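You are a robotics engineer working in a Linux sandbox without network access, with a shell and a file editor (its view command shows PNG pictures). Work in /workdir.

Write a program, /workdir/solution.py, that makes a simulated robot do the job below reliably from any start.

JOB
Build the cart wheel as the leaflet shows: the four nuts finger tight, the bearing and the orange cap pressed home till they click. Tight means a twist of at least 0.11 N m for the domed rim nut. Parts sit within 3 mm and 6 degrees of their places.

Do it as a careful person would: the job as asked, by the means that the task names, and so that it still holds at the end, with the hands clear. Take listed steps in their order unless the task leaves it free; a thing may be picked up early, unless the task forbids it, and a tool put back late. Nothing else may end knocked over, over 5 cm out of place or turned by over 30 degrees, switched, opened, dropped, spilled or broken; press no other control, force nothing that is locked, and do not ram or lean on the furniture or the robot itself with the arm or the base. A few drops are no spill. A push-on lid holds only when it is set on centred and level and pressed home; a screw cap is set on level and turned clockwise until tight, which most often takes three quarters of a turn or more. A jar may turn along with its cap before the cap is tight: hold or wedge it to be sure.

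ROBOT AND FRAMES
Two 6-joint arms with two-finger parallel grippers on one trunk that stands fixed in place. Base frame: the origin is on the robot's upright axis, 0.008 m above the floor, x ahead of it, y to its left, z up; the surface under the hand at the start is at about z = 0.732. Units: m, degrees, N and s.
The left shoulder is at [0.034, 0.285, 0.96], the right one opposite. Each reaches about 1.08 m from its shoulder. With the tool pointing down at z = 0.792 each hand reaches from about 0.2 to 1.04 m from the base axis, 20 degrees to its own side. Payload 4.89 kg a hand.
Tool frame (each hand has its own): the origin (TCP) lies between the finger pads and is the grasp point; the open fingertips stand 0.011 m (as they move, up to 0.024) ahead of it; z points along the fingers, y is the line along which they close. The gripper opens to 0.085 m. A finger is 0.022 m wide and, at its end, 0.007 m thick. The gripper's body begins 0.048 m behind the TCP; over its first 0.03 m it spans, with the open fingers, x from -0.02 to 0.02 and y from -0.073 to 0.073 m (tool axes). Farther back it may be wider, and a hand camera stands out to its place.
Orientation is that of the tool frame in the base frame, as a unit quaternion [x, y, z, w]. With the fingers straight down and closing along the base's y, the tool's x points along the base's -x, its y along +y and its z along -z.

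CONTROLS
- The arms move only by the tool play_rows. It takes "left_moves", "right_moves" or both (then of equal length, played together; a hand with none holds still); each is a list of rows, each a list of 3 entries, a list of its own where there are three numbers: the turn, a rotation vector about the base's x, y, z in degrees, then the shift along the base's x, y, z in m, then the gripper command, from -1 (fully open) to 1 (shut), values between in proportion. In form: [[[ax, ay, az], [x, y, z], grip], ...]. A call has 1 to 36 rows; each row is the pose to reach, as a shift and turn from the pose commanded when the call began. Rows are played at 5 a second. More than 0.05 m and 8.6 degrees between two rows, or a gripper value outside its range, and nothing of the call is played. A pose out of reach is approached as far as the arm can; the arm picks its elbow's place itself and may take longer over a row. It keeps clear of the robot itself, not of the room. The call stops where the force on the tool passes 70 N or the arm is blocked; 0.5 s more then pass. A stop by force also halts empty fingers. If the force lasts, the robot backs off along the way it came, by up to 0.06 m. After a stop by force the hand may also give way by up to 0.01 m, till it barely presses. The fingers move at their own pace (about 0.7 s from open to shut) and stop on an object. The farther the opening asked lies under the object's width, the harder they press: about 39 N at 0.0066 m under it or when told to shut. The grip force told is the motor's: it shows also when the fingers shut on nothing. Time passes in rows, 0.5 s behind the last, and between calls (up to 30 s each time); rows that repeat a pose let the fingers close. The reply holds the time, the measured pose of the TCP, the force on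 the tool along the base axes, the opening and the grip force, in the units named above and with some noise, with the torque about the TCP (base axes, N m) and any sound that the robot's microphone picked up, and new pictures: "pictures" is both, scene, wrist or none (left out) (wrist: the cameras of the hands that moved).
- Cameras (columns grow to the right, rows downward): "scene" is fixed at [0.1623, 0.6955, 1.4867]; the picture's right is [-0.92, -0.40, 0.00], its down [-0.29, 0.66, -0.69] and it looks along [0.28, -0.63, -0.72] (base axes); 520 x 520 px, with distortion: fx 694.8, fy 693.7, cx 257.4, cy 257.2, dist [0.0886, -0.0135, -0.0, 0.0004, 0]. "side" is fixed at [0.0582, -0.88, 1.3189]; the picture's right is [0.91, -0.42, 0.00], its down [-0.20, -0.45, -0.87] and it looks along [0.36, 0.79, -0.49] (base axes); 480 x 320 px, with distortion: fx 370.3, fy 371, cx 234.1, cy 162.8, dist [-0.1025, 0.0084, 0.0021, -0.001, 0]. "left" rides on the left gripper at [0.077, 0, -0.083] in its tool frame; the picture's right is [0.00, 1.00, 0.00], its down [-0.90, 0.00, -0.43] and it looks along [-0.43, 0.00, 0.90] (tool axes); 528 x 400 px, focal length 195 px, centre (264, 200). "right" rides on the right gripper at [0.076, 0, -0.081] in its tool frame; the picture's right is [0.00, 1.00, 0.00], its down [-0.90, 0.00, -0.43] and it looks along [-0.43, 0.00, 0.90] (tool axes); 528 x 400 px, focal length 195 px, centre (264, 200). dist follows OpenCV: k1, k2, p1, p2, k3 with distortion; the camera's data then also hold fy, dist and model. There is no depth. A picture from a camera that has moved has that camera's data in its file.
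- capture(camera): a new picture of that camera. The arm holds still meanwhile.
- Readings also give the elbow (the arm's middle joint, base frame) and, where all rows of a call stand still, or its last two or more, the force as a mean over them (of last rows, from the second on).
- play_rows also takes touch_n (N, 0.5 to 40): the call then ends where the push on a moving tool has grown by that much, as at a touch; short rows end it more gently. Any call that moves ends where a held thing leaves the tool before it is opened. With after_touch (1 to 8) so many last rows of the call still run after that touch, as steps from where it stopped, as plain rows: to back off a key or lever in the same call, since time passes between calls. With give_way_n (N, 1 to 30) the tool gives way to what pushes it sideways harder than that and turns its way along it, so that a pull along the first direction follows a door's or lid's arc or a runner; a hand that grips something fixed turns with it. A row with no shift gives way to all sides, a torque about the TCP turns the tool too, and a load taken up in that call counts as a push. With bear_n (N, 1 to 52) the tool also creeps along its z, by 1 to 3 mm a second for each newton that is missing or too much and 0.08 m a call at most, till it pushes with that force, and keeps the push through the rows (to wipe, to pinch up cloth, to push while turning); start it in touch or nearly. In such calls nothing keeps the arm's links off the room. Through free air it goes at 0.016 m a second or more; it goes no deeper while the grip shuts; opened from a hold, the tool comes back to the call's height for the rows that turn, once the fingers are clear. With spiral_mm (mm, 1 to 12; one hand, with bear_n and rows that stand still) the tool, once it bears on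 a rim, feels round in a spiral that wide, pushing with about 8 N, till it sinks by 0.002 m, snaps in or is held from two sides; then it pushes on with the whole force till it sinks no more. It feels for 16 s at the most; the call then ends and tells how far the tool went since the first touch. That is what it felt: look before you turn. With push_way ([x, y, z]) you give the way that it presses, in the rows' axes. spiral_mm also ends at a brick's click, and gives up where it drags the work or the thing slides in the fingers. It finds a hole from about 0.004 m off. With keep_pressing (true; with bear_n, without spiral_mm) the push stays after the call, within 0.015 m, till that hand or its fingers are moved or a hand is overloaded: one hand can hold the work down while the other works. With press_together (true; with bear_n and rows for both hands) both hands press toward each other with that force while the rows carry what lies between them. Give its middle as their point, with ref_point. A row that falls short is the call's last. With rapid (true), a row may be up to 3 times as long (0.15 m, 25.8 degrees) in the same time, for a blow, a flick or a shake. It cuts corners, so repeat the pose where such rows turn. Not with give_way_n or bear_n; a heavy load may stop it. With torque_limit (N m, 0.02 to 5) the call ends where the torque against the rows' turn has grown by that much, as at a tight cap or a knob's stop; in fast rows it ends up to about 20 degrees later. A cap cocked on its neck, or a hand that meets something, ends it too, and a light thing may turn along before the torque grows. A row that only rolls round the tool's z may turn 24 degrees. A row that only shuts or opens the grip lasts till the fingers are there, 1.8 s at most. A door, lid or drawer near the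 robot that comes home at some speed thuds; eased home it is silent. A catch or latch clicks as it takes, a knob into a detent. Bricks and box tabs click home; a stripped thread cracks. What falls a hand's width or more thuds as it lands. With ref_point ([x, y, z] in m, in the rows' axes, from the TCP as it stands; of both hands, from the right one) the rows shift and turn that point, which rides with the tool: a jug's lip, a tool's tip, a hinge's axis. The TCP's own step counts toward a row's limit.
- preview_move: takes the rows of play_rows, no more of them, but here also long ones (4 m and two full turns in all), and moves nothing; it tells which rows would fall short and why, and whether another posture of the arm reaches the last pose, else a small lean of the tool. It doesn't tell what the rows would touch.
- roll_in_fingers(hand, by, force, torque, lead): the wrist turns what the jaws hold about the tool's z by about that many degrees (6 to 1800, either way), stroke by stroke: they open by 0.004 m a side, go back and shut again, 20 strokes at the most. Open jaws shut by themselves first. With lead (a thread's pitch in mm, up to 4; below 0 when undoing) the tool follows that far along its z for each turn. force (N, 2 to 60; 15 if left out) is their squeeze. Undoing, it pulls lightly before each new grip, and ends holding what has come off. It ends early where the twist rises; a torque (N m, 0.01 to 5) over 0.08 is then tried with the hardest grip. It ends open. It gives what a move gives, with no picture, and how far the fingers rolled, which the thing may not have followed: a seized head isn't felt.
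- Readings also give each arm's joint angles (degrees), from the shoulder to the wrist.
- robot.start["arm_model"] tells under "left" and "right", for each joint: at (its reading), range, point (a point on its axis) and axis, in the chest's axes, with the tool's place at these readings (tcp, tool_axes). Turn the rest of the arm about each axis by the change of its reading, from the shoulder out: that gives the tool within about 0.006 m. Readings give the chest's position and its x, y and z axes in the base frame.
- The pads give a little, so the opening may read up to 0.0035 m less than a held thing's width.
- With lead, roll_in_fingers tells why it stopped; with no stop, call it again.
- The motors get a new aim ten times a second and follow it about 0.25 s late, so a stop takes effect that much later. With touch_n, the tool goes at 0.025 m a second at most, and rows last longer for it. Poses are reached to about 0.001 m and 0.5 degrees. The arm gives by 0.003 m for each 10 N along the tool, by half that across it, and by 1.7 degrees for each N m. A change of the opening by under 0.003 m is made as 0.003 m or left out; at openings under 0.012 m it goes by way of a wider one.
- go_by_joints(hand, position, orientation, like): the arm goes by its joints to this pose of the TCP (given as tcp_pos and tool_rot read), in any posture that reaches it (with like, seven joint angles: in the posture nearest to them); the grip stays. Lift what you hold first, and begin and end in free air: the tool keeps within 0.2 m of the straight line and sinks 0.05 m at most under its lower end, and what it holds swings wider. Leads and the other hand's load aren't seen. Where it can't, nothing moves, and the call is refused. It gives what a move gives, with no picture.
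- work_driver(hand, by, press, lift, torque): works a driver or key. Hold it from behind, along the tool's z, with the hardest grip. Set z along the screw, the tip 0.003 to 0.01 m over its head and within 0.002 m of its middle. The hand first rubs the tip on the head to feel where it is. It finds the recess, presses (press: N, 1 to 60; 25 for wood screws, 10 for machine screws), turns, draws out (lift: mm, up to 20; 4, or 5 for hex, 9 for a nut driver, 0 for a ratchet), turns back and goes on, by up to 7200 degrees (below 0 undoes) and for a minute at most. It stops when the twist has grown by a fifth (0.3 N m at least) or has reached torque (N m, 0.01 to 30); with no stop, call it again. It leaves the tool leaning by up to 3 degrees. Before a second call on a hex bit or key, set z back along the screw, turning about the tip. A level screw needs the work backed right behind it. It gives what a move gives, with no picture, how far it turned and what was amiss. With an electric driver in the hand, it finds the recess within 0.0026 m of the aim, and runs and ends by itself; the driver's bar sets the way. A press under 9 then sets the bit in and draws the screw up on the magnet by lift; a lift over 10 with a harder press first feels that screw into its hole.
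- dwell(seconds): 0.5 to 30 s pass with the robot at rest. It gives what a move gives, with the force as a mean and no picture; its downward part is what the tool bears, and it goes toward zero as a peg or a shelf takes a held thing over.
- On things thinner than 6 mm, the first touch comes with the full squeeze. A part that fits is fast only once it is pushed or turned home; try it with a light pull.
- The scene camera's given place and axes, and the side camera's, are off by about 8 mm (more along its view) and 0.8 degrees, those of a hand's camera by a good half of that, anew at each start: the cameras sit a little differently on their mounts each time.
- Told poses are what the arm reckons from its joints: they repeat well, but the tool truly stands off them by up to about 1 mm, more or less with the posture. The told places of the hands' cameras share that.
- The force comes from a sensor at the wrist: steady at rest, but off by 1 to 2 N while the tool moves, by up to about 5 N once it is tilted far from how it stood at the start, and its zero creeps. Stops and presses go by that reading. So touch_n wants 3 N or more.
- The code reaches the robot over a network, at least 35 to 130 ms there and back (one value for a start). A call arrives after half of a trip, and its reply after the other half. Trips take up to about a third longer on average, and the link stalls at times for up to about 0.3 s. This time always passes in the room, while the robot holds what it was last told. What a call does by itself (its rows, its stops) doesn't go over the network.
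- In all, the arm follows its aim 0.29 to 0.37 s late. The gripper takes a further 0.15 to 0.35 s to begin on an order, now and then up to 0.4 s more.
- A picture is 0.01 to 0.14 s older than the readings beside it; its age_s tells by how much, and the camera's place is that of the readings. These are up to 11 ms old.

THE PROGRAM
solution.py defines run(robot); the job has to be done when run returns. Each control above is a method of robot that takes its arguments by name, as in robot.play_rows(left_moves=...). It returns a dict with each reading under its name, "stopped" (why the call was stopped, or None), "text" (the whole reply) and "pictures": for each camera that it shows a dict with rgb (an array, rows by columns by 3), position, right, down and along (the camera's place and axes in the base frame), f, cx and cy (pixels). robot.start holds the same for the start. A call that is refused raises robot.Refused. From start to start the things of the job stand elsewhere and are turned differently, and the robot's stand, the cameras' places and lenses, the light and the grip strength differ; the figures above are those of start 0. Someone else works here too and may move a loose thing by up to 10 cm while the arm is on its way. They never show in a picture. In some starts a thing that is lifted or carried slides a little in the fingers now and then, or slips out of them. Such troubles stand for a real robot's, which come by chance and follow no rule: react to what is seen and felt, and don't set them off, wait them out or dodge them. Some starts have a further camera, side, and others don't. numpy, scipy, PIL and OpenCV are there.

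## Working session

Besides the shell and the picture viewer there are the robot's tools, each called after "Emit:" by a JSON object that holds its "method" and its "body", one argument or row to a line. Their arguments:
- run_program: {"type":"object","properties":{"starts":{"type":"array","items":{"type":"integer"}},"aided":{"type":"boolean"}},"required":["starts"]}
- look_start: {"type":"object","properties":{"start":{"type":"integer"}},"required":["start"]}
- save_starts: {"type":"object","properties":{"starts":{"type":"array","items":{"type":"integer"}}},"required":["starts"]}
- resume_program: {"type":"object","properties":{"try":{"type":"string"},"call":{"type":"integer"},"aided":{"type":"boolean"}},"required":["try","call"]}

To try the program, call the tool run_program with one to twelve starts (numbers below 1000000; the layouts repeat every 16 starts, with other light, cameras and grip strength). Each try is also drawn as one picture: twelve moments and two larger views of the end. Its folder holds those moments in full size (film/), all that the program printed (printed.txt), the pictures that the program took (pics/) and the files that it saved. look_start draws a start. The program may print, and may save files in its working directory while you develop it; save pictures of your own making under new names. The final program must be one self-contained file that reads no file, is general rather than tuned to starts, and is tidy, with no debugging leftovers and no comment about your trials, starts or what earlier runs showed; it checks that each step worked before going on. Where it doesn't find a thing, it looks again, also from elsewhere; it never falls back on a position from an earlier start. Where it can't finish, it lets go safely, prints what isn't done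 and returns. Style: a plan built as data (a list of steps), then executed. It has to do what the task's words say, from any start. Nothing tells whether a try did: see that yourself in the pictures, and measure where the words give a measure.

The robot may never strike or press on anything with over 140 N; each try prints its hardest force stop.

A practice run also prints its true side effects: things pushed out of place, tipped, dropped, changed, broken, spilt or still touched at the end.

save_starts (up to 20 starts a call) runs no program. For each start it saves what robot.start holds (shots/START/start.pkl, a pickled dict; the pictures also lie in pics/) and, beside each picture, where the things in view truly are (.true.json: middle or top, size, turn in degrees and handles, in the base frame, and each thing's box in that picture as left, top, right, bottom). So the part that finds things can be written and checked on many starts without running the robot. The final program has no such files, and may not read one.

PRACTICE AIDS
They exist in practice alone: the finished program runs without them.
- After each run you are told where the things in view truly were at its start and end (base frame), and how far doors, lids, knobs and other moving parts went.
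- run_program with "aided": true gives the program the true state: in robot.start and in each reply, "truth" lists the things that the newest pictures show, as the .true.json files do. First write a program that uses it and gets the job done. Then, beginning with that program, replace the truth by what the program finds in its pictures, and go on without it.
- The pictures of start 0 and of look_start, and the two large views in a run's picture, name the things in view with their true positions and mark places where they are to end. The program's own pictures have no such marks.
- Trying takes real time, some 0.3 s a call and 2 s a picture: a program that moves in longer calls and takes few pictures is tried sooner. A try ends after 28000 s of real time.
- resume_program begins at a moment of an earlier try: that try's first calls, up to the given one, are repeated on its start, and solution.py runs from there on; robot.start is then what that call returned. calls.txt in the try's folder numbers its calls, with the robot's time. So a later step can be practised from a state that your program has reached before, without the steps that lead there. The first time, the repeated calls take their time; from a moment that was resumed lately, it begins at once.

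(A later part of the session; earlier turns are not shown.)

Emit:
{"method": "run_program", "body": {
  "starts": [97,0,104],
  "aided": true
}}

```text
start 97: the program ran to its end; ended at 218 s after 137 calls; force stops 0; side effects: none; picture: runs/017_start97/film.png
truly, at the start (base frame, m): flat-free tyre middle [0.527, 0.362, 0.774], turned 14.0 degrees; rim face plate middle [0.603, -0.207, 0.755], turned -64.0 degrees; bearing spacer tube middle [0.434, -0.446, 0.746], turned 8.0 degrees; rim washer middle [0.38, 0.122, 0.758], turned -84.0 degrees; rim washer middle [0.386, 0.061, 0.758], turned -84.0 degrees; rim washer middle [0.392, -0.001, 0.758], turned -84.0 degrees; rim washer middle [0.398, -0.063, 0.758], turned -84.0 degrees; wheel bearing middle [0.665, -0.395, 0.749], turned 7.0 degrees; hub dust cap middle [0.512, -0.458, 0.742], turned 66.0 degrees; domed rim nut middle [0.377, -0.324, 0.742], turned 100.0 degrees; domed rim nut middle [0.401, -0.218, 0.754], turned 78.0 degrees; domed rim nut middle [0.453, -0.098, 0.754], turned -13.0 degrees; domed rim nut middle [0.41, -0.373, 0.754], turned 138.0 degrees; wheel rim middle [0.518, 0.03, 0.786], turned -84.0 degrees; cart wheel kit board middle [0.518, 0.03, 0.752], turned -84.0 degrees; cart wheel leaflet middle [0.825, 0.156, 0.869], turned -83.0 degrees
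truly, at the end (base frame, m): flat-free tyre middle [0.527, 0.362, 0.774], turned 14.0 degrees; rim face plate middle [0.603, -0.207, 0.755], turned -64.0 degrees; bearing spacer tube middle [0.434, -0.446, 0.746], turned 8.0 degrees; rim washer middle [0.38, 0.122, 0.758], turned -84.0 degrees; rim washer middle [0.386, 0.061, 0.758], turned -84.0 degrees; rim washer middle [0.392, -0.001, 0.758], turned -84.0 degrees; rim washer middle [0.619, -0.017, 0.749], turned -86.0 degrees; wheel bearing middle [0.665, -0.395, 0.749], turned 7.0 degrees; hub dust cap middle [0.512, -0.458, 0.742], turned 66.0 degrees; domed rim nut middle [0.377, -0.324, 0.742], turned 100.0 degrees; domed rim nut middle [0.401, -0.218, 0.754], turned 78.0 degrees; domed rim nut middle [0.453, -0.098, 0.754], turned -13.0 degrees; domed rim nut middle [0.41, -0.373, 0.754], turned 138.0 degrees; wheel rim middle [0.517, 0.031, 0.786], turned -85.0 degrees; cart wheel kit board middle [0.518, 0.031, 0.752], turned -84.0 degrees; cart wheel leaflet middle [0.825, 0.156, 0.869], turned -83.0 degrees
A:20.8/20- B:18.8/0- C:21.2/8- D:21.2/2- E:17.2/0- F:21.2/18- G:20.4/0- H:20.8/20- I:21.2/5- A:19.2/0- B:19.2/0- C:21.2/7- D:21.2/7- E:20.8/14- F:20.4/0- G:19.6/0- H:19.2/0- I:20.0/0-
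The wheel is built.

start 0: the program ran to its end; ended at 216 s after 137 calls; force stops 1, the hardest at 70 N; side effects: none; picture: runs/017_start0/film.png
truly, at the start (base frame, m): flat-free tyre middle [0.442, 0.24, 0.77], turned 180.0 degrees; rim face plate middle [0.493, -0.259, 0.751], turned -68.0 degrees; bearing spacer tube middle [0.558, -0.4, 0.765], turned -3.0 degrees; rim washer middle [0.292, 0.085, 0.754], turned -88.0 degrees; rim washer middle [0.294, 0.023, 0.754], turned -88.0 degrees; rim washer middle [0.296, -0.039, 0.754], turned -88.0 degrees; rim washer middle [0.298, -0.101, 0.754], turned -88.0 degrees; wheel bearing middle [0.565, -0.452, 0.744], turned -81.0 degrees; hub dust cap middle [0.384, -0.435, 0.75], turned 38.0 degrees; domed rim nut middle [0.253, -0.152, 0.739], turned -94.0 degrees; domed rim nut middle [0.301, -0.39, 0.751], turned 109.0 degrees; domed rim nut middle [0.327, -0.178, 0.751], turned 1.0 degrees; domed rim nut middle [0.34, -0.358, 0.751], turned -19.0 degrees; cart wheel leaflet middle [0.771, -0.018, 0.865], turned -94.0 degrees; wheel rim middle [0.423, -0.016, 0.782], turned -88.0 degrees; cart wheel kit board middle [0.423, -0.016, 0.748], turned -88.0 degrees
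truly, at the end (base frame, m): flat-free tyre middle [0.442, 0.24, 0.77], turned 180.0 degrees; rim face plate middle [0.493, -0.258, 0.751], turned -68.0 degrees; bearing spacer tube middle [0.558, -0.399, 0.765], turned -3.0 degrees; rim washer middle [0.292, 0.085, 0.754], turned -88.0 degrees; rim washer middle [0.294, 0.023, 0.754], turned -88.0 degrees; rim washer middle [0.296, -0.039, 0.754], turned -88.0 degrees; rim washer middle [0.524, -0.075, 0.745], turned -87.0 degrees; wheel bearing middle [0.565, -0.452, 0.744], turned -81.0 degrees; hub dust cap middle [0.384, -0.435, 0.75], turned 38.0 degrees; domed rim nut middle [0.253, -0.152, 0.739], turned -94.0 degrees; domed rim nut middle [0.301, -0.39, 0.751], turned 109.0 degrees; domed rim nut middle [0.328, -0.178, 0.751], turned 1.0 degrees; domed rim nut middle [0.34, -0.358, 0.751], turned -19.0 degrees; wheel rim middle [0.423, -0.016, 0.782], turned -88.0 degrees; cart wheel kit board middle [0.423, -0.016, 0.748], turned -88.0 degrees; cart wheel leaflet middle [0.771, -0.018, 0.865], turned -94.0 degrees
A:20.8/18- B:19.2/0- C:21.2/10- D:21.2/12- E:20.8/18- F:21.2/7- G:21.2/1- H:20.8/17- I:21.2/7- A:20.8/18- B:18.8/0- C:21.2/18- D:21.2/0- E:20.8/19- F:21.2/17- G:21.2/3- H:20.8/17- I:10.4/0-
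The wheel is built.

start 104: the program ran to its end; ended at 213 s after 137 calls; force stops 0; side effects: none; picture: runs/017_start104/film.png
truly, at the start (base frame, m): flat-free tyre middle [0.435, 0.259, 0.768], turned -167.0 degrees; rim face plate middle [0.582, -0.255, 0.749], turned -68.0 degrees; bearing spacer tube middle [0.508, -0.394, 0.763], turned -76.0 degrees; rim washer middle [0.377, 0.087, 0.752], turned -88.0 degrees; rim washer middle [0.379, 0.025, 0.752], turned -88.0 degrees; rim washer middle [0.382, -0.037, 0.752], turned -88.0 degrees; rim washer middle [0.385, -0.099, 0.752], turned -88.0 degrees; wheel bearing middle [0.57, -0.477, 0.737], turned -158.0 degrees; hub dust cap middle [0.364, -0.312, 0.748], turned -38.0 degrees; domed rim nut middle [0.325, -0.116, 0.737], turned -118.0 degrees; domed rim nut middle [0.374, -0.371, 0.749], turned 46.0 degrees; domed rim nut middle [0.514, -0.12, 0.749], turned -136.0 degrees; domed rim nut middle [0.421, -0.462, 0.737], turned -87.0 degrees; wheel rim middle [0.509, -0.012, 0.78], turned -88.0 degrees; cart wheel leaflet middle [0.865, 0.0, 0.863], turned -79.0 degrees; cart wheel kit board middle [0.509, -0.012, 0.746], turned -88.0 degrees
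truly, at the end (base frame, m): flat-free tyre middle [0.435, 0.259, 0.768], turned -167.0 degrees; rim face plate middle [0.582, -0.254, 0.749], turned -68.0 degrees; bearing spacer tube middle [0.508, -0.394, 0.763], turned -76.0 degrees; rim washer middle [0.377, 0.087, 0.752], turned -88.0 degrees; rim washer middle [0.379, 0.025, 0.752], turned -88.0 degrees; rim washer middle [0.382, -0.037, 0.752], turned -88.0 degrees; rim washer middle [0.619, -0.087, 0.743], turned -87.0 degrees; wheel bearing middle [0.57, -0.477, 0.737], turned -158.0 degrees; hub dust cap middle [0.364, -0.312, 0.748], turned -38.0 degrees; domed rim nut middle [0.325, -0.116, 0.737], turned -118.0 degrees; domed rim nut middle [0.374, -0.371, 0.749], turned 46.0 degrees; domed rim nut middle [0.514, -0.12, 0.749], turned -136.0 degrees; domed rim nut middle [0.421, -0.462, 0.737], turned -87.0 degrees; wheel rim middle [0.509, -0.012, 0.78], turned -88.0 degrees; cart wheel kit board middle [0.509, -0.012, 0.746], turned -88.0 degrees; cart wheel leaflet middle [0.865, 0.0, 0.863], turned -79.0 degrees
A:8.7/0- B:19.7/0- C:16.5/5- D:21.2/1- E:20.9/20- F:20.9/8- G:21.2/3- H:20.0/0- I:20.9/1- A:21.2/8- B:19.1/0- C:21.2/8- D:21.2/10- E:20.9/19- F:20.9/8- G:20.9/2- H:20.9/19- I:22.0/1-
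The wheel is built.
```

```bash
cd /workdir; wc -l src/*.py dev/*.py dev/*.sh; cat src/a_head.py src/b_vision.py
```

```text
   59 src/a_head.py
  110 src/b_vision.py
  231 src/c_looks.py
  134 src/d_arm.py
   68 src/e_bench.py
  626 src/f_job.py
   67 dev/base.py
  114 dev/collect.py
    6 dev/ds.py
   15 dev/ed.py
   30 dev/exp1.py
   19 dev/lay.py
   23 dev/lib.py
   12 dev/mont.py
   36 dev/t1.py
   14 dev/t2.py
   15 dev/t3.py
   18 dev/t4.py
   21 dev/t5.py
   20 dev/t6.py
   13 dev/t7.py
    7 dev/t8.py
   73 dev/tail.py
   42 dev/vis.py
    2 dev/build.sh
    4 dev/lg.sh
 1779 total
import functools
import itertools
from dataclasses import dataclass, replace

import cv2
import numpy as np
from scipy.ndimage import map_coordinates
from scipy.optimize import least_squares
from scipy.spatial.transform import Rotation

X, Y, Z = np.eye(3)
DOWN = np.diag([-1.0, 1.0, -1.0])


def unit(v):
    return v / (np.linalg.norm(v, axis=-1, keepdims=True) + 1e-12)


def rotation(vector):
    """Matrix of a rotation vector given in degrees."""
    return Rotation.from_rotvec(np.radians(vector)).as_matrix()


def rotvec(matrix):
    return np.degrees(Rotation.from_matrix(matrix).as_rotvec())


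def swing(a, b):
    """Rotation vector of the shortest turn that takes direction a to direction b."""
    normal = np.cross(a, b)
    return unit(normal) * np.degrees(np.arctan2(np.linalg.norm(normal), a @ b))


def heading(degrees):
    a = np.radians(degrees)
    return np.stack([np.cos(a), np.sin(a), np.zeros_like(a)], -1)


def angle_of(v):
    return np.degrees(np.arctan2(v[1], v[0]))


def wrap(degrees, period=360):
    return (degrees + period / 2) % period - period / 2


def apart(a, b):
    """Level distance."""
    return np.linalg.norm((np.asarray(a) - b)[..., :2], axis=-1)


def at_height(point, z):
    return np.array([point[0], point[1], z])


def grid(centre, half, step):
    """Points of a box grid around centre."""
    axes = [np.arange(-int(h / s), int(h / s) + 1) * s for h, s in np.broadcast(half, step)]
    return centre + np.stack(np.meshgrid(*axes, indexing="ij"), -1).reshape(-1, 3)


class Shot:
    """A picture of a hand camera with the camera's corrected place."""

    FREE_ROWS = 218
    TONES = np.float32([[1 / 3, -1, 2], [1 / 3, -1, -2], [1 / 3, 2, 0]])

    def __init__(self, picture, mount, wood=None):
        self.rgb = cv2.GaussianBlur(np.float32(picture["rgb"]), (0, 0), 0.6)
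        self.tone = np.log(self.rgb + 20) @ self.TONES
        self.f = picture["f"]
        self.middle = np.array([picture["cx"], picture["cy"]]) - 0.5
        self.told_eye = np.array(picture["position"], float)
        self.told_axes = rotation(rotvec(np.array([picture[k] for k in ("right", "down", "along")]).T))
        self.fields = {}
        self.wood = wood
        self.remount(mount)

    def remount(self, mount):
        self.eye = self.told_eye + self.told_axes @ mount[:3]
        self.axes = self.told_axes @ rotation(np.degrees(mount[3:]))

    def pixel(self, points):
        q = (points - self.eye) @ self.axes
        return self.middle + self.f * q[..., :2] / np.maximum(q[..., 2:], 1e-3)

    def on_level(self, pixel, z):
        ray = self.axes @ np.append((pixel - self.middle) / self.f, 1)
        return self.eye + ray * (z - self.eye[2]) / min(ray[2], -1e-3)

    def shows(self, pixels, border=3):
        return ((pixels > border) & (pixels < [self.rgb.shape[1] - border, self.FREE_ROWS])).all(-1)

    def sample(self, image, pixels, how=cv2.INTER_LINEAR):
        return cv2.remap(image, np.float32(pixels), None, how, borderMode=cv2.BORDER_REPLICATE)

    def cue(self, name):
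        """A colour map in which the bare wood is even, lit or shaded."""
        if name not in self.fields:
            r, g, b = cv2.split(self.rgb / np.float32(self.wood))
            level = (r + g + b) / 3 + 0.15
            near, around = (cv2.GaussianBlur(level, (0, 0), blur) for blur in (1.2, 12))
            self.fields.update(grey=(b - 0.7 * r - 0.3 * g) / near, red=(r - g) / near,
                               brass=(2 * g - r - b) / around, light=0.5 * np.log(level))
        return self.fields[name]

    def across(self, points, tangents):
        """Pixels of outline points, and the directions across the outline there."""
        pixels = self.pixel(points)
        along = unit(self.pixel(points + 1e-4 * tangents) - pixels)
        return pixels, along[..., ::-1] * [1, -1]

    def edge_field(self, blur):
        """Edge directions as doubled angles, each with a strength that saturates at one."""
        if blur not in self.fields:
            gx, gy = (cv2.Sobel(self.tone, -1, *order) / 8 for order in ((1, 0), (0, 1)))
            tensor = np.stack([(gx * gx - gy * gy).sum(2), (2 * gx * gy).sum(2), (gx * gx + gy * gy).sum(2)], -1)
            strength = tensor[..., :2] / (tensor[..., 2:] + 0.04 ** 2)
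            self.fields[blur] = cv2.GaussianBlur(strength, (0, 0), blur)
        return self.fields[blur]

    def support(self, outline, places, blur):
        """How well the picture's edges follow an outline shifted to each of the places."""
        pixels, n = self.across(outline[0] + places[:, None], outline[1])
        parts = np.array_split(pixels, len(pixels) // 30000 + 1)
        edges = np.concatenate([self.sample(self.edge_field(blur), part) for part in parts])
        match = edges[..., 0] * (n[..., 0] ** 2 - n[..., 1] ** 2) + edges[..., 1] * 2 * n[..., 0] * n[..., 1]
        seen = self.shows(pixels)
        return (match * seen).sum(1) / np.maximum(seen.sum(1), 0.6 * seen.shape[1])

    def nearest_edges(self, outline, reach):
        """The strongest edge within reach pixels across the outline at each of its points."""
        pixels, normals = self.across(*outline)
        steps = np.arange(-reach - 0.5, reach + 0.6, 0.25)
        line = self.sample(self.rgb, pixels[:, None] + normals[:, None] * steps[:, None], cv2.INTER_CUBIC) @ self.TONES
        slope = np.linalg.norm(line[:, 4:] - line[:, :-4], axis=2)
        peak = np.clip(slope.argmax(1), 1, slope.shape[1] - 2)
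        before, top, after = (slope[np.arange(len(peak)), peak + k] for k in (-1, 0, 1))
        good = (top >= before) & (top >= after) & (top > 4) & self.shows(pixels)
        shift = steps[peak + 2] + good * 0.125 * (before - after) / np.minimum(before - 2 * top + after, -1e-6)
        return pixels + normals * shift[:, None], normals, good


def rings(*circles, count=48):
    """Outline (points and tangents) of level circles given as (radius, height)."""
    out = heading(np.arange(count) * 360 / count)
    return (np.concatenate([r * out + h * Z for r, h in circles]), np.tile(np.cross(Z, out), (len(circles), 1)))


def best_place(shots, outline, places, blur):
    """Where the outline fits best; of several shots, two have to agree."""
    scores = np.sort([shot.support(outline, places, blur) for shot in shots], 0)[-2:]
    score = 0.7 * scores[0] + 0.3 * scores[-1]
    return places[score.argmax()], score.max()


def fit_outline(shots, outline_of, x, reaches=(3, 2, 1.5), prior=lambda x: []):
    """Parameters x for which outline_of(x, shot) lies on the edges of all shots."""
    for reach in reaches:
        found = [shot.nearest_edges(outline_of(x, shot), reach) for shot in shots]
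        x = fit_edges(shots, found, outline_of, x, reach / 5, prior)
    return x


def fit_edges(shots, found, outline_of, x, spread, prior):
    def misses(x):
        return np.concatenate([((shot.pixel(outline_of(x, shot)[0]) - edges) * normals).sum(1)[good]
                               for shot, (edges, normals, good) in zip(shots, found)] + [prior(x), [0]])
    return least_squares(misses, x, loss="cauchy", f_scale=spread, x_scale=0.001, max_nfev=30).x
```

```bash
cd /workdir; cat src/c_looks.py
```

```text
@dataclass(frozen=True)
class Kind:
    """A part of the kit: its size, and how it is gripped (fingertips over its foot, openings)."""
    name: str
    radius: float
    height: float
    tips: float
    widths: tuple
    opening: float
    shut: float = 0.0


TYRE = Kind("tyre", 0.125, 0.053, 0.023, (0.044, 0.057), 0.075)
PLATE = Kind("face plate", 0.086, 0.014, 0.0045, (0.044, 0.05), 0.06)
WASHER = Kind("washer", 0.0115, 0.0022, 0.0, (0.0203, 0.024), 0.028, 0.0192)
NUT = Kind("nut", 0.0066, 0.017, 0.002, (0.0105, 0.0205), 0.023)
TUBE = Kind("spacer tube", 0.011, 0.042, 0.03, (0.019, 0.049), 0.032)
BEARING = Kind("bearing", 0.02, 0.013, 0.006, (0.033, 0.042), 0.05)
CAP = Kind("cap", 0.0235, 0.012, 0.004, (0.041, 0.05), 0.057)

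BOARD_HALF, BOARD_THICKNESS, PEG_SEAT = np.array([0.16, 0.425]), 0.012, 0.009
DRUM_RADIUS, DRUM_TOP, PLATE_TOP, HUB_TOP = 0.0727, 0.0557, 0.0588, 0.076
STUD_CIRCLE, STUD_TOP, THREAD_PITCH = 0.054, 0.0711, 0.00125
TYRE_BORE = 0.074


@dataclass(eq=False)
class Part:
    """A part as it rests: the point under its middle, and its axes (x along it if it lies)."""
    kind: Kind
    foot: np.ndarray
    axes: np.ndarray
    lying: bool = False
    score: float = 0.0

    def points(self):
        radius, height = self.kind.radius, self.kind.height
        if self.lying:
            local = np.array(list(itertools.product((-height / 2, height / 2), (-radius, radius), (0, 2 * radius))))
        else:
            local = rings((radius, 0), (radius, height), (radius / 2, 0), (radius / 2, height), count=24)[0]
        return self.foot + local @ self.axes.T

    def lean(self):
        return np.linalg.norm(swing(Z, self.axes[:, 2]))


@dataclass(frozen=True)
class Look:
    """How a small part shows from above in one stance: a pattern (over x, y in mm) in a colour map."""
    kind: Kind
    lying: bool
    cue: str
    height: float
    extent: int
    enough: float
    pattern: callable
    turns: range = range(1)
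    may_lean: bool = False

    @functools.lru_cache(None)
    def template(self, turn=0):
        """The pattern at 1 mm a pixel, and the pixels of it that count."""
        size = 2 * self.extent + 1
        x, y = (np.mgrid[:4 * size, :4 * size] + 0.5) / 4 - size / 2
        c, s, _ = heading(turn)
        fine = np.float32(self.pattern(c * x + s * y, c * y - s * x, np.hypot(x, y)))
        image = cv2.GaussianBlur(cv2.resize(fine, (size, size), interpolation=cv2.INTER_AREA), (0, 0), 0.8)
        used = cv2.dilate(np.float32(abs(image) > 0.15), cv2.getStructuringElement(cv2.MORPH_ELLIPSE, (9, 9)))
        image = (image - image[used > 0].mean()) * used
        return image / np.linalg.norm(image), used


LOOKS = (
    Look(NUT, True, "grey", 0.0125, 15, 0.72, lambda x, y, r: (abs(y) < 4) & (r < 8.8), range(0, 180, 20)),
    Look(NUT, False, "grey", 0.016, 13, 0.7, lambda x, y, r: (r < 4.4) + 0.3 * (r < 7)),
    Look(TUBE, True, "grey", 0.021, 29, 0.78, lambda x, y, r: (abs(x) < 21) & (abs(y) < 8), range(0, 180, 15), True),
    Look(TUBE, False, "grey", 0.042, 16, 0.65, lambda x, y, r: (r > 8.3) & (r < 11)),
    Look(WASHER, False, "brass", 0.0022, 17, 0.72, lambda x, y, r: (r > 4.3) & (r < 11.5)),
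    Look(BEARING, False, "red", 0.013, 25, 0.65, lambda x, y, r: (abs(r - 13) < 2) - 0.25 * (abs(r - 14) < 6),
         may_lean=True),
    Look(CAP, False, "red", 0.0075, 30, 0.8, lambda x, y, r: r < 24, may_lean=True),
)
FAINT = 0.035


def top_view(shots, cue, centre, half):
    """A colour map of the level through centre at 1 mm a pixel, blended from the shots."""
    rows, columns = np.ceil(np.broadcast_to(half, 2) * 1000).astype(int)
    points = centre + np.mgrid[-rows:rows + 1, -columns:columns + 1, :1].T[0].swapaxes(0, 1) / 1000
    total, count = 0, 0
    for shot in shots:
        pixels = shot.pixel(points)
        seen = shot.shows(pixels)
        total, count = total + (seen + 1e-3) * shot.sample(shot.cue(cue), pixels), count + seen + 1e-3
    return np.float32(total / count), points, count > 0.5


def spot(shots, look, centre, half):
    """Places on the level through centre where a part may rest."""
    image, points, seen = top_view(shots, look.cue, centre + look.height * Z, half + look.extent / 1000)
    scores = []
    for turn in look.turns:
        template, used = look.template(turn)
        spread = cv2.filter2D(image ** 2, -1, used) - cv2.filter2D(image, -1, used) ** 2 / used.sum()
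        scores.append(cv2.filter2D(image, -1, template) / np.sqrt(abs(spread) + used.sum() * FAINT ** 2))
    best, turns = np.max(scores, 0) * seen, np.argmax(scores, 0)
    inside = (abs(points - centre)[..., :2] <= half).all(-1)
    peaks = (best == cv2.dilate(best, np.ones((17, 17)))) & (best > 0.75 * look.enough) & inside
    return [Part(look.kind, points[i, j] - look.height * Z, rotation(look.turns[turns[i, j]] * Z), look.lying, best[i, j])
            for i, j in np.argwhere(peaks)]


def refine(shots, look, part):
    """The place and lie for which the part's pattern fits all shots best."""
    template, used = look.template()
    pattern = template[used > 0]
    local = np.pad(np.argwhere(used > 0) - look.extent, ((0, 0), (0, 1))) / 1000
    free = np.array([look.may_lean and not look.lying, look.may_lean, look.lying])
    top = part.foot + look.height * part.axes[:, 2]
    shots = [shot for shot in shots if shot.shows(shot.pixel(top + local @ part.axes.T)).mean() > 0.9]
    if len(shots) < 2:
        return replace(part, score=0)

    def pose(x):
        return top + x[:3] / 1000, part.axes @ rotation(3 * x[3:] * free)

    def samples(x):
        place, axes = pose(x)
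        values = np.array([map_coordinates(shot.cue(look.cue), shot.pixel(place + local @ axes.T).T[::-1], float, 1, "nearest")
                           for shot in shots])
        values -= values.mean(1, keepdims=True)
        return values / np.sqrt((values ** 2).sum(1, keepdims=True) + len(local) * FAINT ** 2)

    def misses(x):
        return np.append(samples(x) - pattern, x * 0.002)

    def slopes(x):
        return np.array([misses(x + step) - misses(x - step) for step in 0.2 * np.eye(6)]).T / 0.4

    x = least_squares(misses, np.zeros(6), slopes, max_nfev=20, ftol=1e-4).x
    place, axes = pose(x)
    if look.kind is NUT and look.lying and dome_lead(shots, place, axes) < 0:
        axes = axes @ rotation(180 * Z)
    return Part(look.kind, place - look.height * axes[:, 2], axes, look.lying, (samples(x) @ pattern).mean())


def dome_lead(shots, top, axes):
    """Above zero if a lying nut's dome is at its x end: the flat is evenly lit, the dome is not."""
    strip = top + grid(0, (0.0071, 0.0021, 0), 0.0005).reshape(29, -1, 3) @ axes.T
    lead = 0
    for shot in shots:
        light = shot.sample(shot.cue("light"), shot.pixel(strip))
        uneven = (light - light[11:18].mean(0)) ** 2
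        lead += np.log((np.sqrt(uneven[21:28].mean()) + 0.005) / (np.sqrt(uneven[1:8].mean()) + 0.005))
    return lead


def distinct(parts):
    """Of sightings that overlap, the best."""
    kept = []
    for part in sorted(parts, key=lambda part: -part.score):
        if all(apart(part.foot, other.foot) > 0.008 + max(part.kind.radius, other.kind.radius) for other in kept):
            kept.append(part)
    return kept


def placed(outline, foot, axes):
    return foot + outline[0] @ axes.T, outline[1] @ axes.T


DRUM_OUTLINE = rings((DRUM_RADIUS, DRUM_TOP), count=90)
RIM_OUTLINE = rings((DRUM_RADIUS, DRUM_TOP), (0.019, HUB_TOP), count=24)
OUTLINES = {TYRE: rings((0.1245, 0.0405), (0.0751, 0.003), count=36),
            PLATE: rings((PLATE.radius, 0.0026), (0.024, PLATE.height), count=36)}


def stud_outline(centre, turn, shot):
    """The flanks of the four studs as a camera sees them."""
    studs = centre + STUD_CIRCLE * heading(turn + 90 * np.arange(4))
    flanks = 0.004 * unit(np.cross(Z, studs - shot.eye))
    points = np.concatenate([studs + side * flanks + h * Z for side in (-1, 1) for h in np.linspace(0.06, 0.07, 5)])
    return points, np.tile(Z, (len(points), 1))


def hole_outline(plate, turn):
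    points, tangents = rings((0.0045, 0.0026), count=12)
    holes = STUD_CIRCLE * heading(turn + 90 * np.arange(4))
    return placed(((holes[:, None] + points).reshape(-1, 3), np.tile(tangents, (4, 1))), plate.foot, plate.axes)


def best_turn(shots, outline_of):
    """The turn, within a quarter, at which a fourfold outline fits."""
    turn = max(range(90), key=lambda turn: sum(shot.support(outline_of(turn, shot), np.zeros((1, 3)), 1)[0] for shot in shots))
    return np.degrees(fit_outline(shots, lambda x, shot: outline_of(np.degrees(x[0]), shot), np.radians([turn]), (2, 1.5))[0])


def fit_round(shots, kind, near, half):
    """The tyre or the plate within half of near, with its lean."""
    foot, _ = best_place(shots, OUTLINES[kind], grid(near, (half, half, 0.013), (0.004, 0.004, 0.006)), 2)

    def outline_of(x, shot):
        return placed(OUTLINES[kind], x[:3], rotation(np.degrees([x[3], x[4], 0])))

    x = fit_outline(shots, outline_of, np.append(foot, [0, 0]), (4, 3, 2, 1.5), lambda x: x[3:] * 10)
    score = np.mean([shot.support(outline_of(x, shot), np.zeros((1, 3)), 1) for shot in shots])
    return Part(kind, x[:3], rotation(np.degrees([x[3], x[4], 0])), score=score)


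def fit_mount(shots, centre):
    """The rim's foot and the camera's true seat, from views of the drum's edge from all round."""
    found = []
    for shot in shots:
        seen_at, _ = best_place([shot], RIM_OUTLINE, grid(centre, 0.024 * np.ones(3), 0.002), 1.5)
        seen_at = fit_outline([shot], lambda x, _: placed(DRUM_OUTLINE, x, np.eye(3)), seen_at)
        found.append(shot.nearest_edges(placed(DRUM_OUTLINE, seen_at, np.eye(3)), 1.5))

    def outline_of(x, shot):
        shot.remount(x[3:])
        return placed(DRUM_OUTLINE, x[:3], np.eye(3))

    def prior(x):
        return x[3:] / 0.04

    x = fit_edges(shots, found, outline_of, np.append(centre, np.zeros(6)), 3, prior)
    x = fit_outline(shots, outline_of, x, prior=prior)
    if min(shot.support(outline_of(x, shot), np.zeros((1, 3)), 1)[0] for shot in shots) < 0.25:
        raise Trouble("the rim's edge does not fit the pictures")
    return x[:3], x[3:]
```

```bash
cd /workdir; cat src/d_arm.py src/e_bench.py
```

```text
class Trouble(Exception):
    """Something did not work out; the step may be tried again."""


class Slipped(Trouble):
    """A held part has left the fingers."""


FULL_OPENING = 0.085
CAMERA = np.array([0.076, 0.0, -0.082])


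def fingertip(opening):
    """How far the fingertips stand ahead of the TCP."""
    return np.sqrt(0.0575 ** 2 - (opening / 2 - 0.0055) ** 2) - 0.033


def hand_points(opening, shut_to=None):
    """Points on the outside of the hand (tool frame), with the room its fingers sweep as they shut."""
    half, inner = opening / 2, (shut_to or opening) / 2
    end = fingertip(2 * inner)
    patches = [(-0.011, 0.011, inner, half + 0.007, end), (-0.011, 0.011, half, half + 0.011, end - 0.018),
               (-0.014, 0.014, half, half + 0.018, end - 0.035), (-0.02, 0.02, half, half + 0.031, end - 0.052),
               (-0.02, 0.02, 0, 0.063 + 0.12 * opening, -0.05), (-0.04, 0.1, 0, 0.036, -0.074),
               (-0.054, -0.04, 0, 0.025, -0.088), (-0.06, 0.06, 0.06, 0.06, -0.2)]
    return np.array([(x, side * y, z) for x0, x1, y0, y1, z in patches for side in (-1, 1)
                     for x in np.linspace(x0, x1, int((x1 - x0) / 0.015) + 2)
                     for y in np.linspace(y0, y1, int((y1 - y0) / 0.015) + 2)])


class Arm:
    """One arm, moved through poses that are given in the base frame as (place, axes)."""

    def __init__(self, robot, side):
        self.robot, self.side = robot, side
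        self.base = np.array(robot.start["arm_model"][side]["point"][0])
        self.mount, self.wood, self.load = np.zeros(6), None, None
        self.read(robot.start)
        self.aim, self.opening = (self.place, self.axes), min(self.width, FULL_OPENING)

    def read(self, reply):
        self.reply = reply
        self.place, self.force, self.torque, self.width, self.squeeze = (
            np.array(reply[f"{self.side}_{name}"])
            for name in ("tcp_pos", "wrist_force", "wrist_torque", "grip_width", "grasp_force"))
        self.axes = Rotation.from_quat(reply[f"{self.side}_tool_rot"]).as_matrix()

    def facing(self, place, axes=DOWN):
        """Heading of the arm's plane with the tool at this pose."""
        wrist = place - 0.242 * axes[:, 2]
        offset = np.degrees(np.arcsin(min(1, 0.134 / apart(wrist, self.base))))
        return angle_of(wrist - self.base) + np.sign(self.base[1]) * offset

    def lean_and_roll(self, place, axes):
        """The tool's lean from straight down, and its roll from the middle of the wrist's range."""
        lean = swing(-Z, axes[:, 2])
        return lean, wrap(angle_of(-rotation(-lean) @ axes[:, 0]) - self.facing(place, axes))

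    def line(self, start, end, step, turn):
        """Poses from start to end that keep the wrist's roll inside its range."""
        (lean0, roll0), (lean1, roll1) = self.lean_and_roll(*start), self.lean_and_roll(*end)
        yaw0, yaw1 = roll0 + self.facing(*start), roll1 + self.facing(*end)
        count = int(max(np.linalg.norm(end[0] - start[0]) / step,
                        (np.linalg.norm(lean1 - lean0) + abs(yaw1 - yaw0)) / turn)) + 1
        return [(start[0] + k * (end[0] - start[0]),
                 rotation(lean0 + k * (lean1 - lean0)) @ rotation((yaw0 + k * (yaw1 - yaw0)) * Z) @ DOWN)
                for k in np.arange(1, count + 1) / count]

    def rows(self, poses):
        grip = float(np.clip(1 - 2 * self.opening / FULL_OPENING, -1, 1))
        return {f"{self.side}_moves": [[rotvec(axes @ self.aim[1].T).tolist(), (place - self.aim[0]).tolist(), grip]
                                       for place, axes in poses]}

    def reaches(self, poses):
        way = []
        for start, end in zip([self.aim] + poses, poses):
            way += self.line(start, end, 0.25, 60)
        try:
            return "every row is in reach" in self.robot.preview_move(**self.rows(way))["text"]
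        except self.robot.Refused:
            return False

    def play(self, poses, **options):
        """Go through the poses; tells whether the call was stopped."""
        stopped = None
        while poses and not stopped:
            batch, poses = poses[:36], poses[36:]
            self.read(self.robot.play_rows(**self.rows(batch), **options))
            stopped = self.reply["stopped"]
            give = 0.004 + 0.0003 * np.linalg.norm(self.force)
            short = "out of reach" in self.reply["text"] or np.linalg.norm(self.place - batch[-1][0]) > give
            self.aim = (self.place, self.axes) if stopped or short or "bear_n" in options else batch[-1]
            if self.load and not self.holds(self.load.part.kind):
                raise Slipped(f"the {self.load.part.kind.name} slipped out of the fingers")
            if short and not stopped and "bear_n" not in options:
                raise Trouble(f"the {self.side} hand fell short of its aim")
        return bool(stopped)

    def glide(self, poses, **options):
        """Go through free air and come to rest; the next move makes up for what is then amiss."""
        if self.play(poses + poses[-1:] * 2, rapid=True, **options):
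            raise Trouble(f"the {self.side} hand was stopped on its way")
        self.aim = self.place, self.axes

    def move(self, place, axes=None, step=0.02, turn=8, **options):
        return self.play(self.line(self.aim, (place, self.aim[1] if axes is None else axes), step, turn), **options)

    def rise(self, by, step=0.02):
        self.move(self.aim[0] + by * Z, step=step)

    def lower(self, place, axes, beyond=0.004, force=4):
        """Go down to place, and slowly a little beyond, until the tool touches; tells whether it did."""
        near, poses = self.aim, []
        if near[0][2] > place[2] + 0.003:
            near = place + 0.002 * Z, axes
            poses = self.line(self.aim, near, 0.004, 4)
        return self.play(poses + self.line(near, (place - beyond * Z, axes), 0.0015, 4), touch_n=force)

    def grip(self, opening):
        self.opening = opening
        self.play([self.aim])

    def holds(self, kind):
        return kind.widths[0] < self.width < kind.widths[1] and self.squeeze > 4

    def let_go(self, opening):
        self.load = None
        self.grip(opening)

    def shot(self):
        """The hand camera's picture from the last move."""
        return Shot(self.reply["pictures"][self.side], self.mount, self.wood)


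class Bench:
    """What is known of the board, the wheel on it and the loose parts around it."""

    def __init__(self, centre):
        self.centre, self.stud_turn = centre, 45.0
        self.board, self.board_axes = centre, np.eye(3)
        self.loose, self.pegs, self.fitted = [], [], []

    def on_board(self, x, y, z=0.0):
        return self.board + self.board_axes @ [x, y, z]

    def in_board(self, points):
        return (points - self.board) @ self.board_axes

    def stud(self, index):
        return self.centre + STUD_CIRCLE * heading(self.stud_turn + 90 * index)

    def levels(self, point, within):
        """Heights of the surfaces that reach to within this distance of a point, the highest first."""
        beyond_board = (abs(self.in_board(point)[:2]) - BOARD_HALF).max()
        beyond_wheel = apart(point, self.centre) - (TYRE.radius if TYRE in self.fitted else DRUM_RADIUS)
        heights = ((PLATE_TOP - 0.001, beyond_wheel < within), (0, beyond_board < within and beyond_wheel > -within),
                   (-BOARD_THICKNESS, beyond_board > -within))
        return [self.board[2] + height for height, there in heights if there]

    def may_hold(self, part):
        """Whether a loose part can be at this place: not on the leaflet, in a bigger part or on its seat."""
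        x, y, z = self.in_board(part.foot)
        on_leaflet = x > 0.2 and abs(y) < 0.35 and part.kind in (CAP, BEARING)
        hidden = any(apart(part.foot, big.foot) < big.kind.radius + 0.003 for big in self.loose if big.kind is PLATE)
        seats = [(self.centre, 0.03)] + [(self.stud(k), 0.006) for k in range(4)]
        in_wheel = z < 0.03 and apart(part.foot, self.centre) < PLATE.radius
        return x > -0.3 and not (on_leaflet or hidden or in_wheel or any(apart(part.foot, p) < r for p, r in seats))

    def obstacles(self, but=None):
        """Rounded blocks in the board's frame: x, y, half length, half width, rounding, top."""
        blocks = [(0, 0, 2, 2, 0, -BOARD_THICKNESS - 0.001), (0, 0, *BOARD_HALF, 0, -0.001)]
        blocks += [(0.6, 0, 0.41 - 0.015 * k, 0.35, 0, 0.04 * (k + 1)) for k in range(7)]
        posts = [(self.centre, PLATE.radius, 0.004), (self.centre, 0.025, HUB_TOP + 0.006),
                 (self.centre, TYRE.radius if TYRE in self.fitted else DRUM_RADIUS, DRUM_TOP - 0.001)]
        posts += [(self.stud(k), 0.008, 0.078) for k in range(4)] + [(peg, 0.007, 0.017) for peg in self.pegs]
        posts = [post for post in posts if but is None or apart(post[0], but.foot) > 0.004]
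        for part in self.loose:
            if part is not but:
                points = part.points() - part.foot
                posts.append((part.foot, apart(points, 0).max(), points[:, 2].max()))
        for foot, radius, height in posts:
            x, y, z = self.in_board(foot)
            blocks.append((x, y, 0, 0, radius, z + height))
        return np.array(blocks)

    def gaps(self, points, blocks):
        """For each point and block: how far the point is beside it, and how far under its top."""
        local = self.in_board(points)[:, None]
        beside = np.linalg.norm(np.maximum(abs(local[..., :2] - blocks[:, :2]) - blocks[:, 2:4], 0), axis=2)
        return beside - blocks[:, 4], blocks[:, 5] - local[..., 2]

    def room(self, points, blocks):
        """The least level gap between the points and whatever stands higher than they."""
        beside, under = self.gaps(points, blocks)
        return beside[under > 0].min(initial=1.0)

    def safe_height(self, body, place, axes, blocks):
        """The lowest height of the TCP at which the body keeps well clear of all."""
        beside, under = self.gaps(place + body @ axes.T, blocks)
        return place[2] + under[beside < 0.025].max() + 0.014
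```

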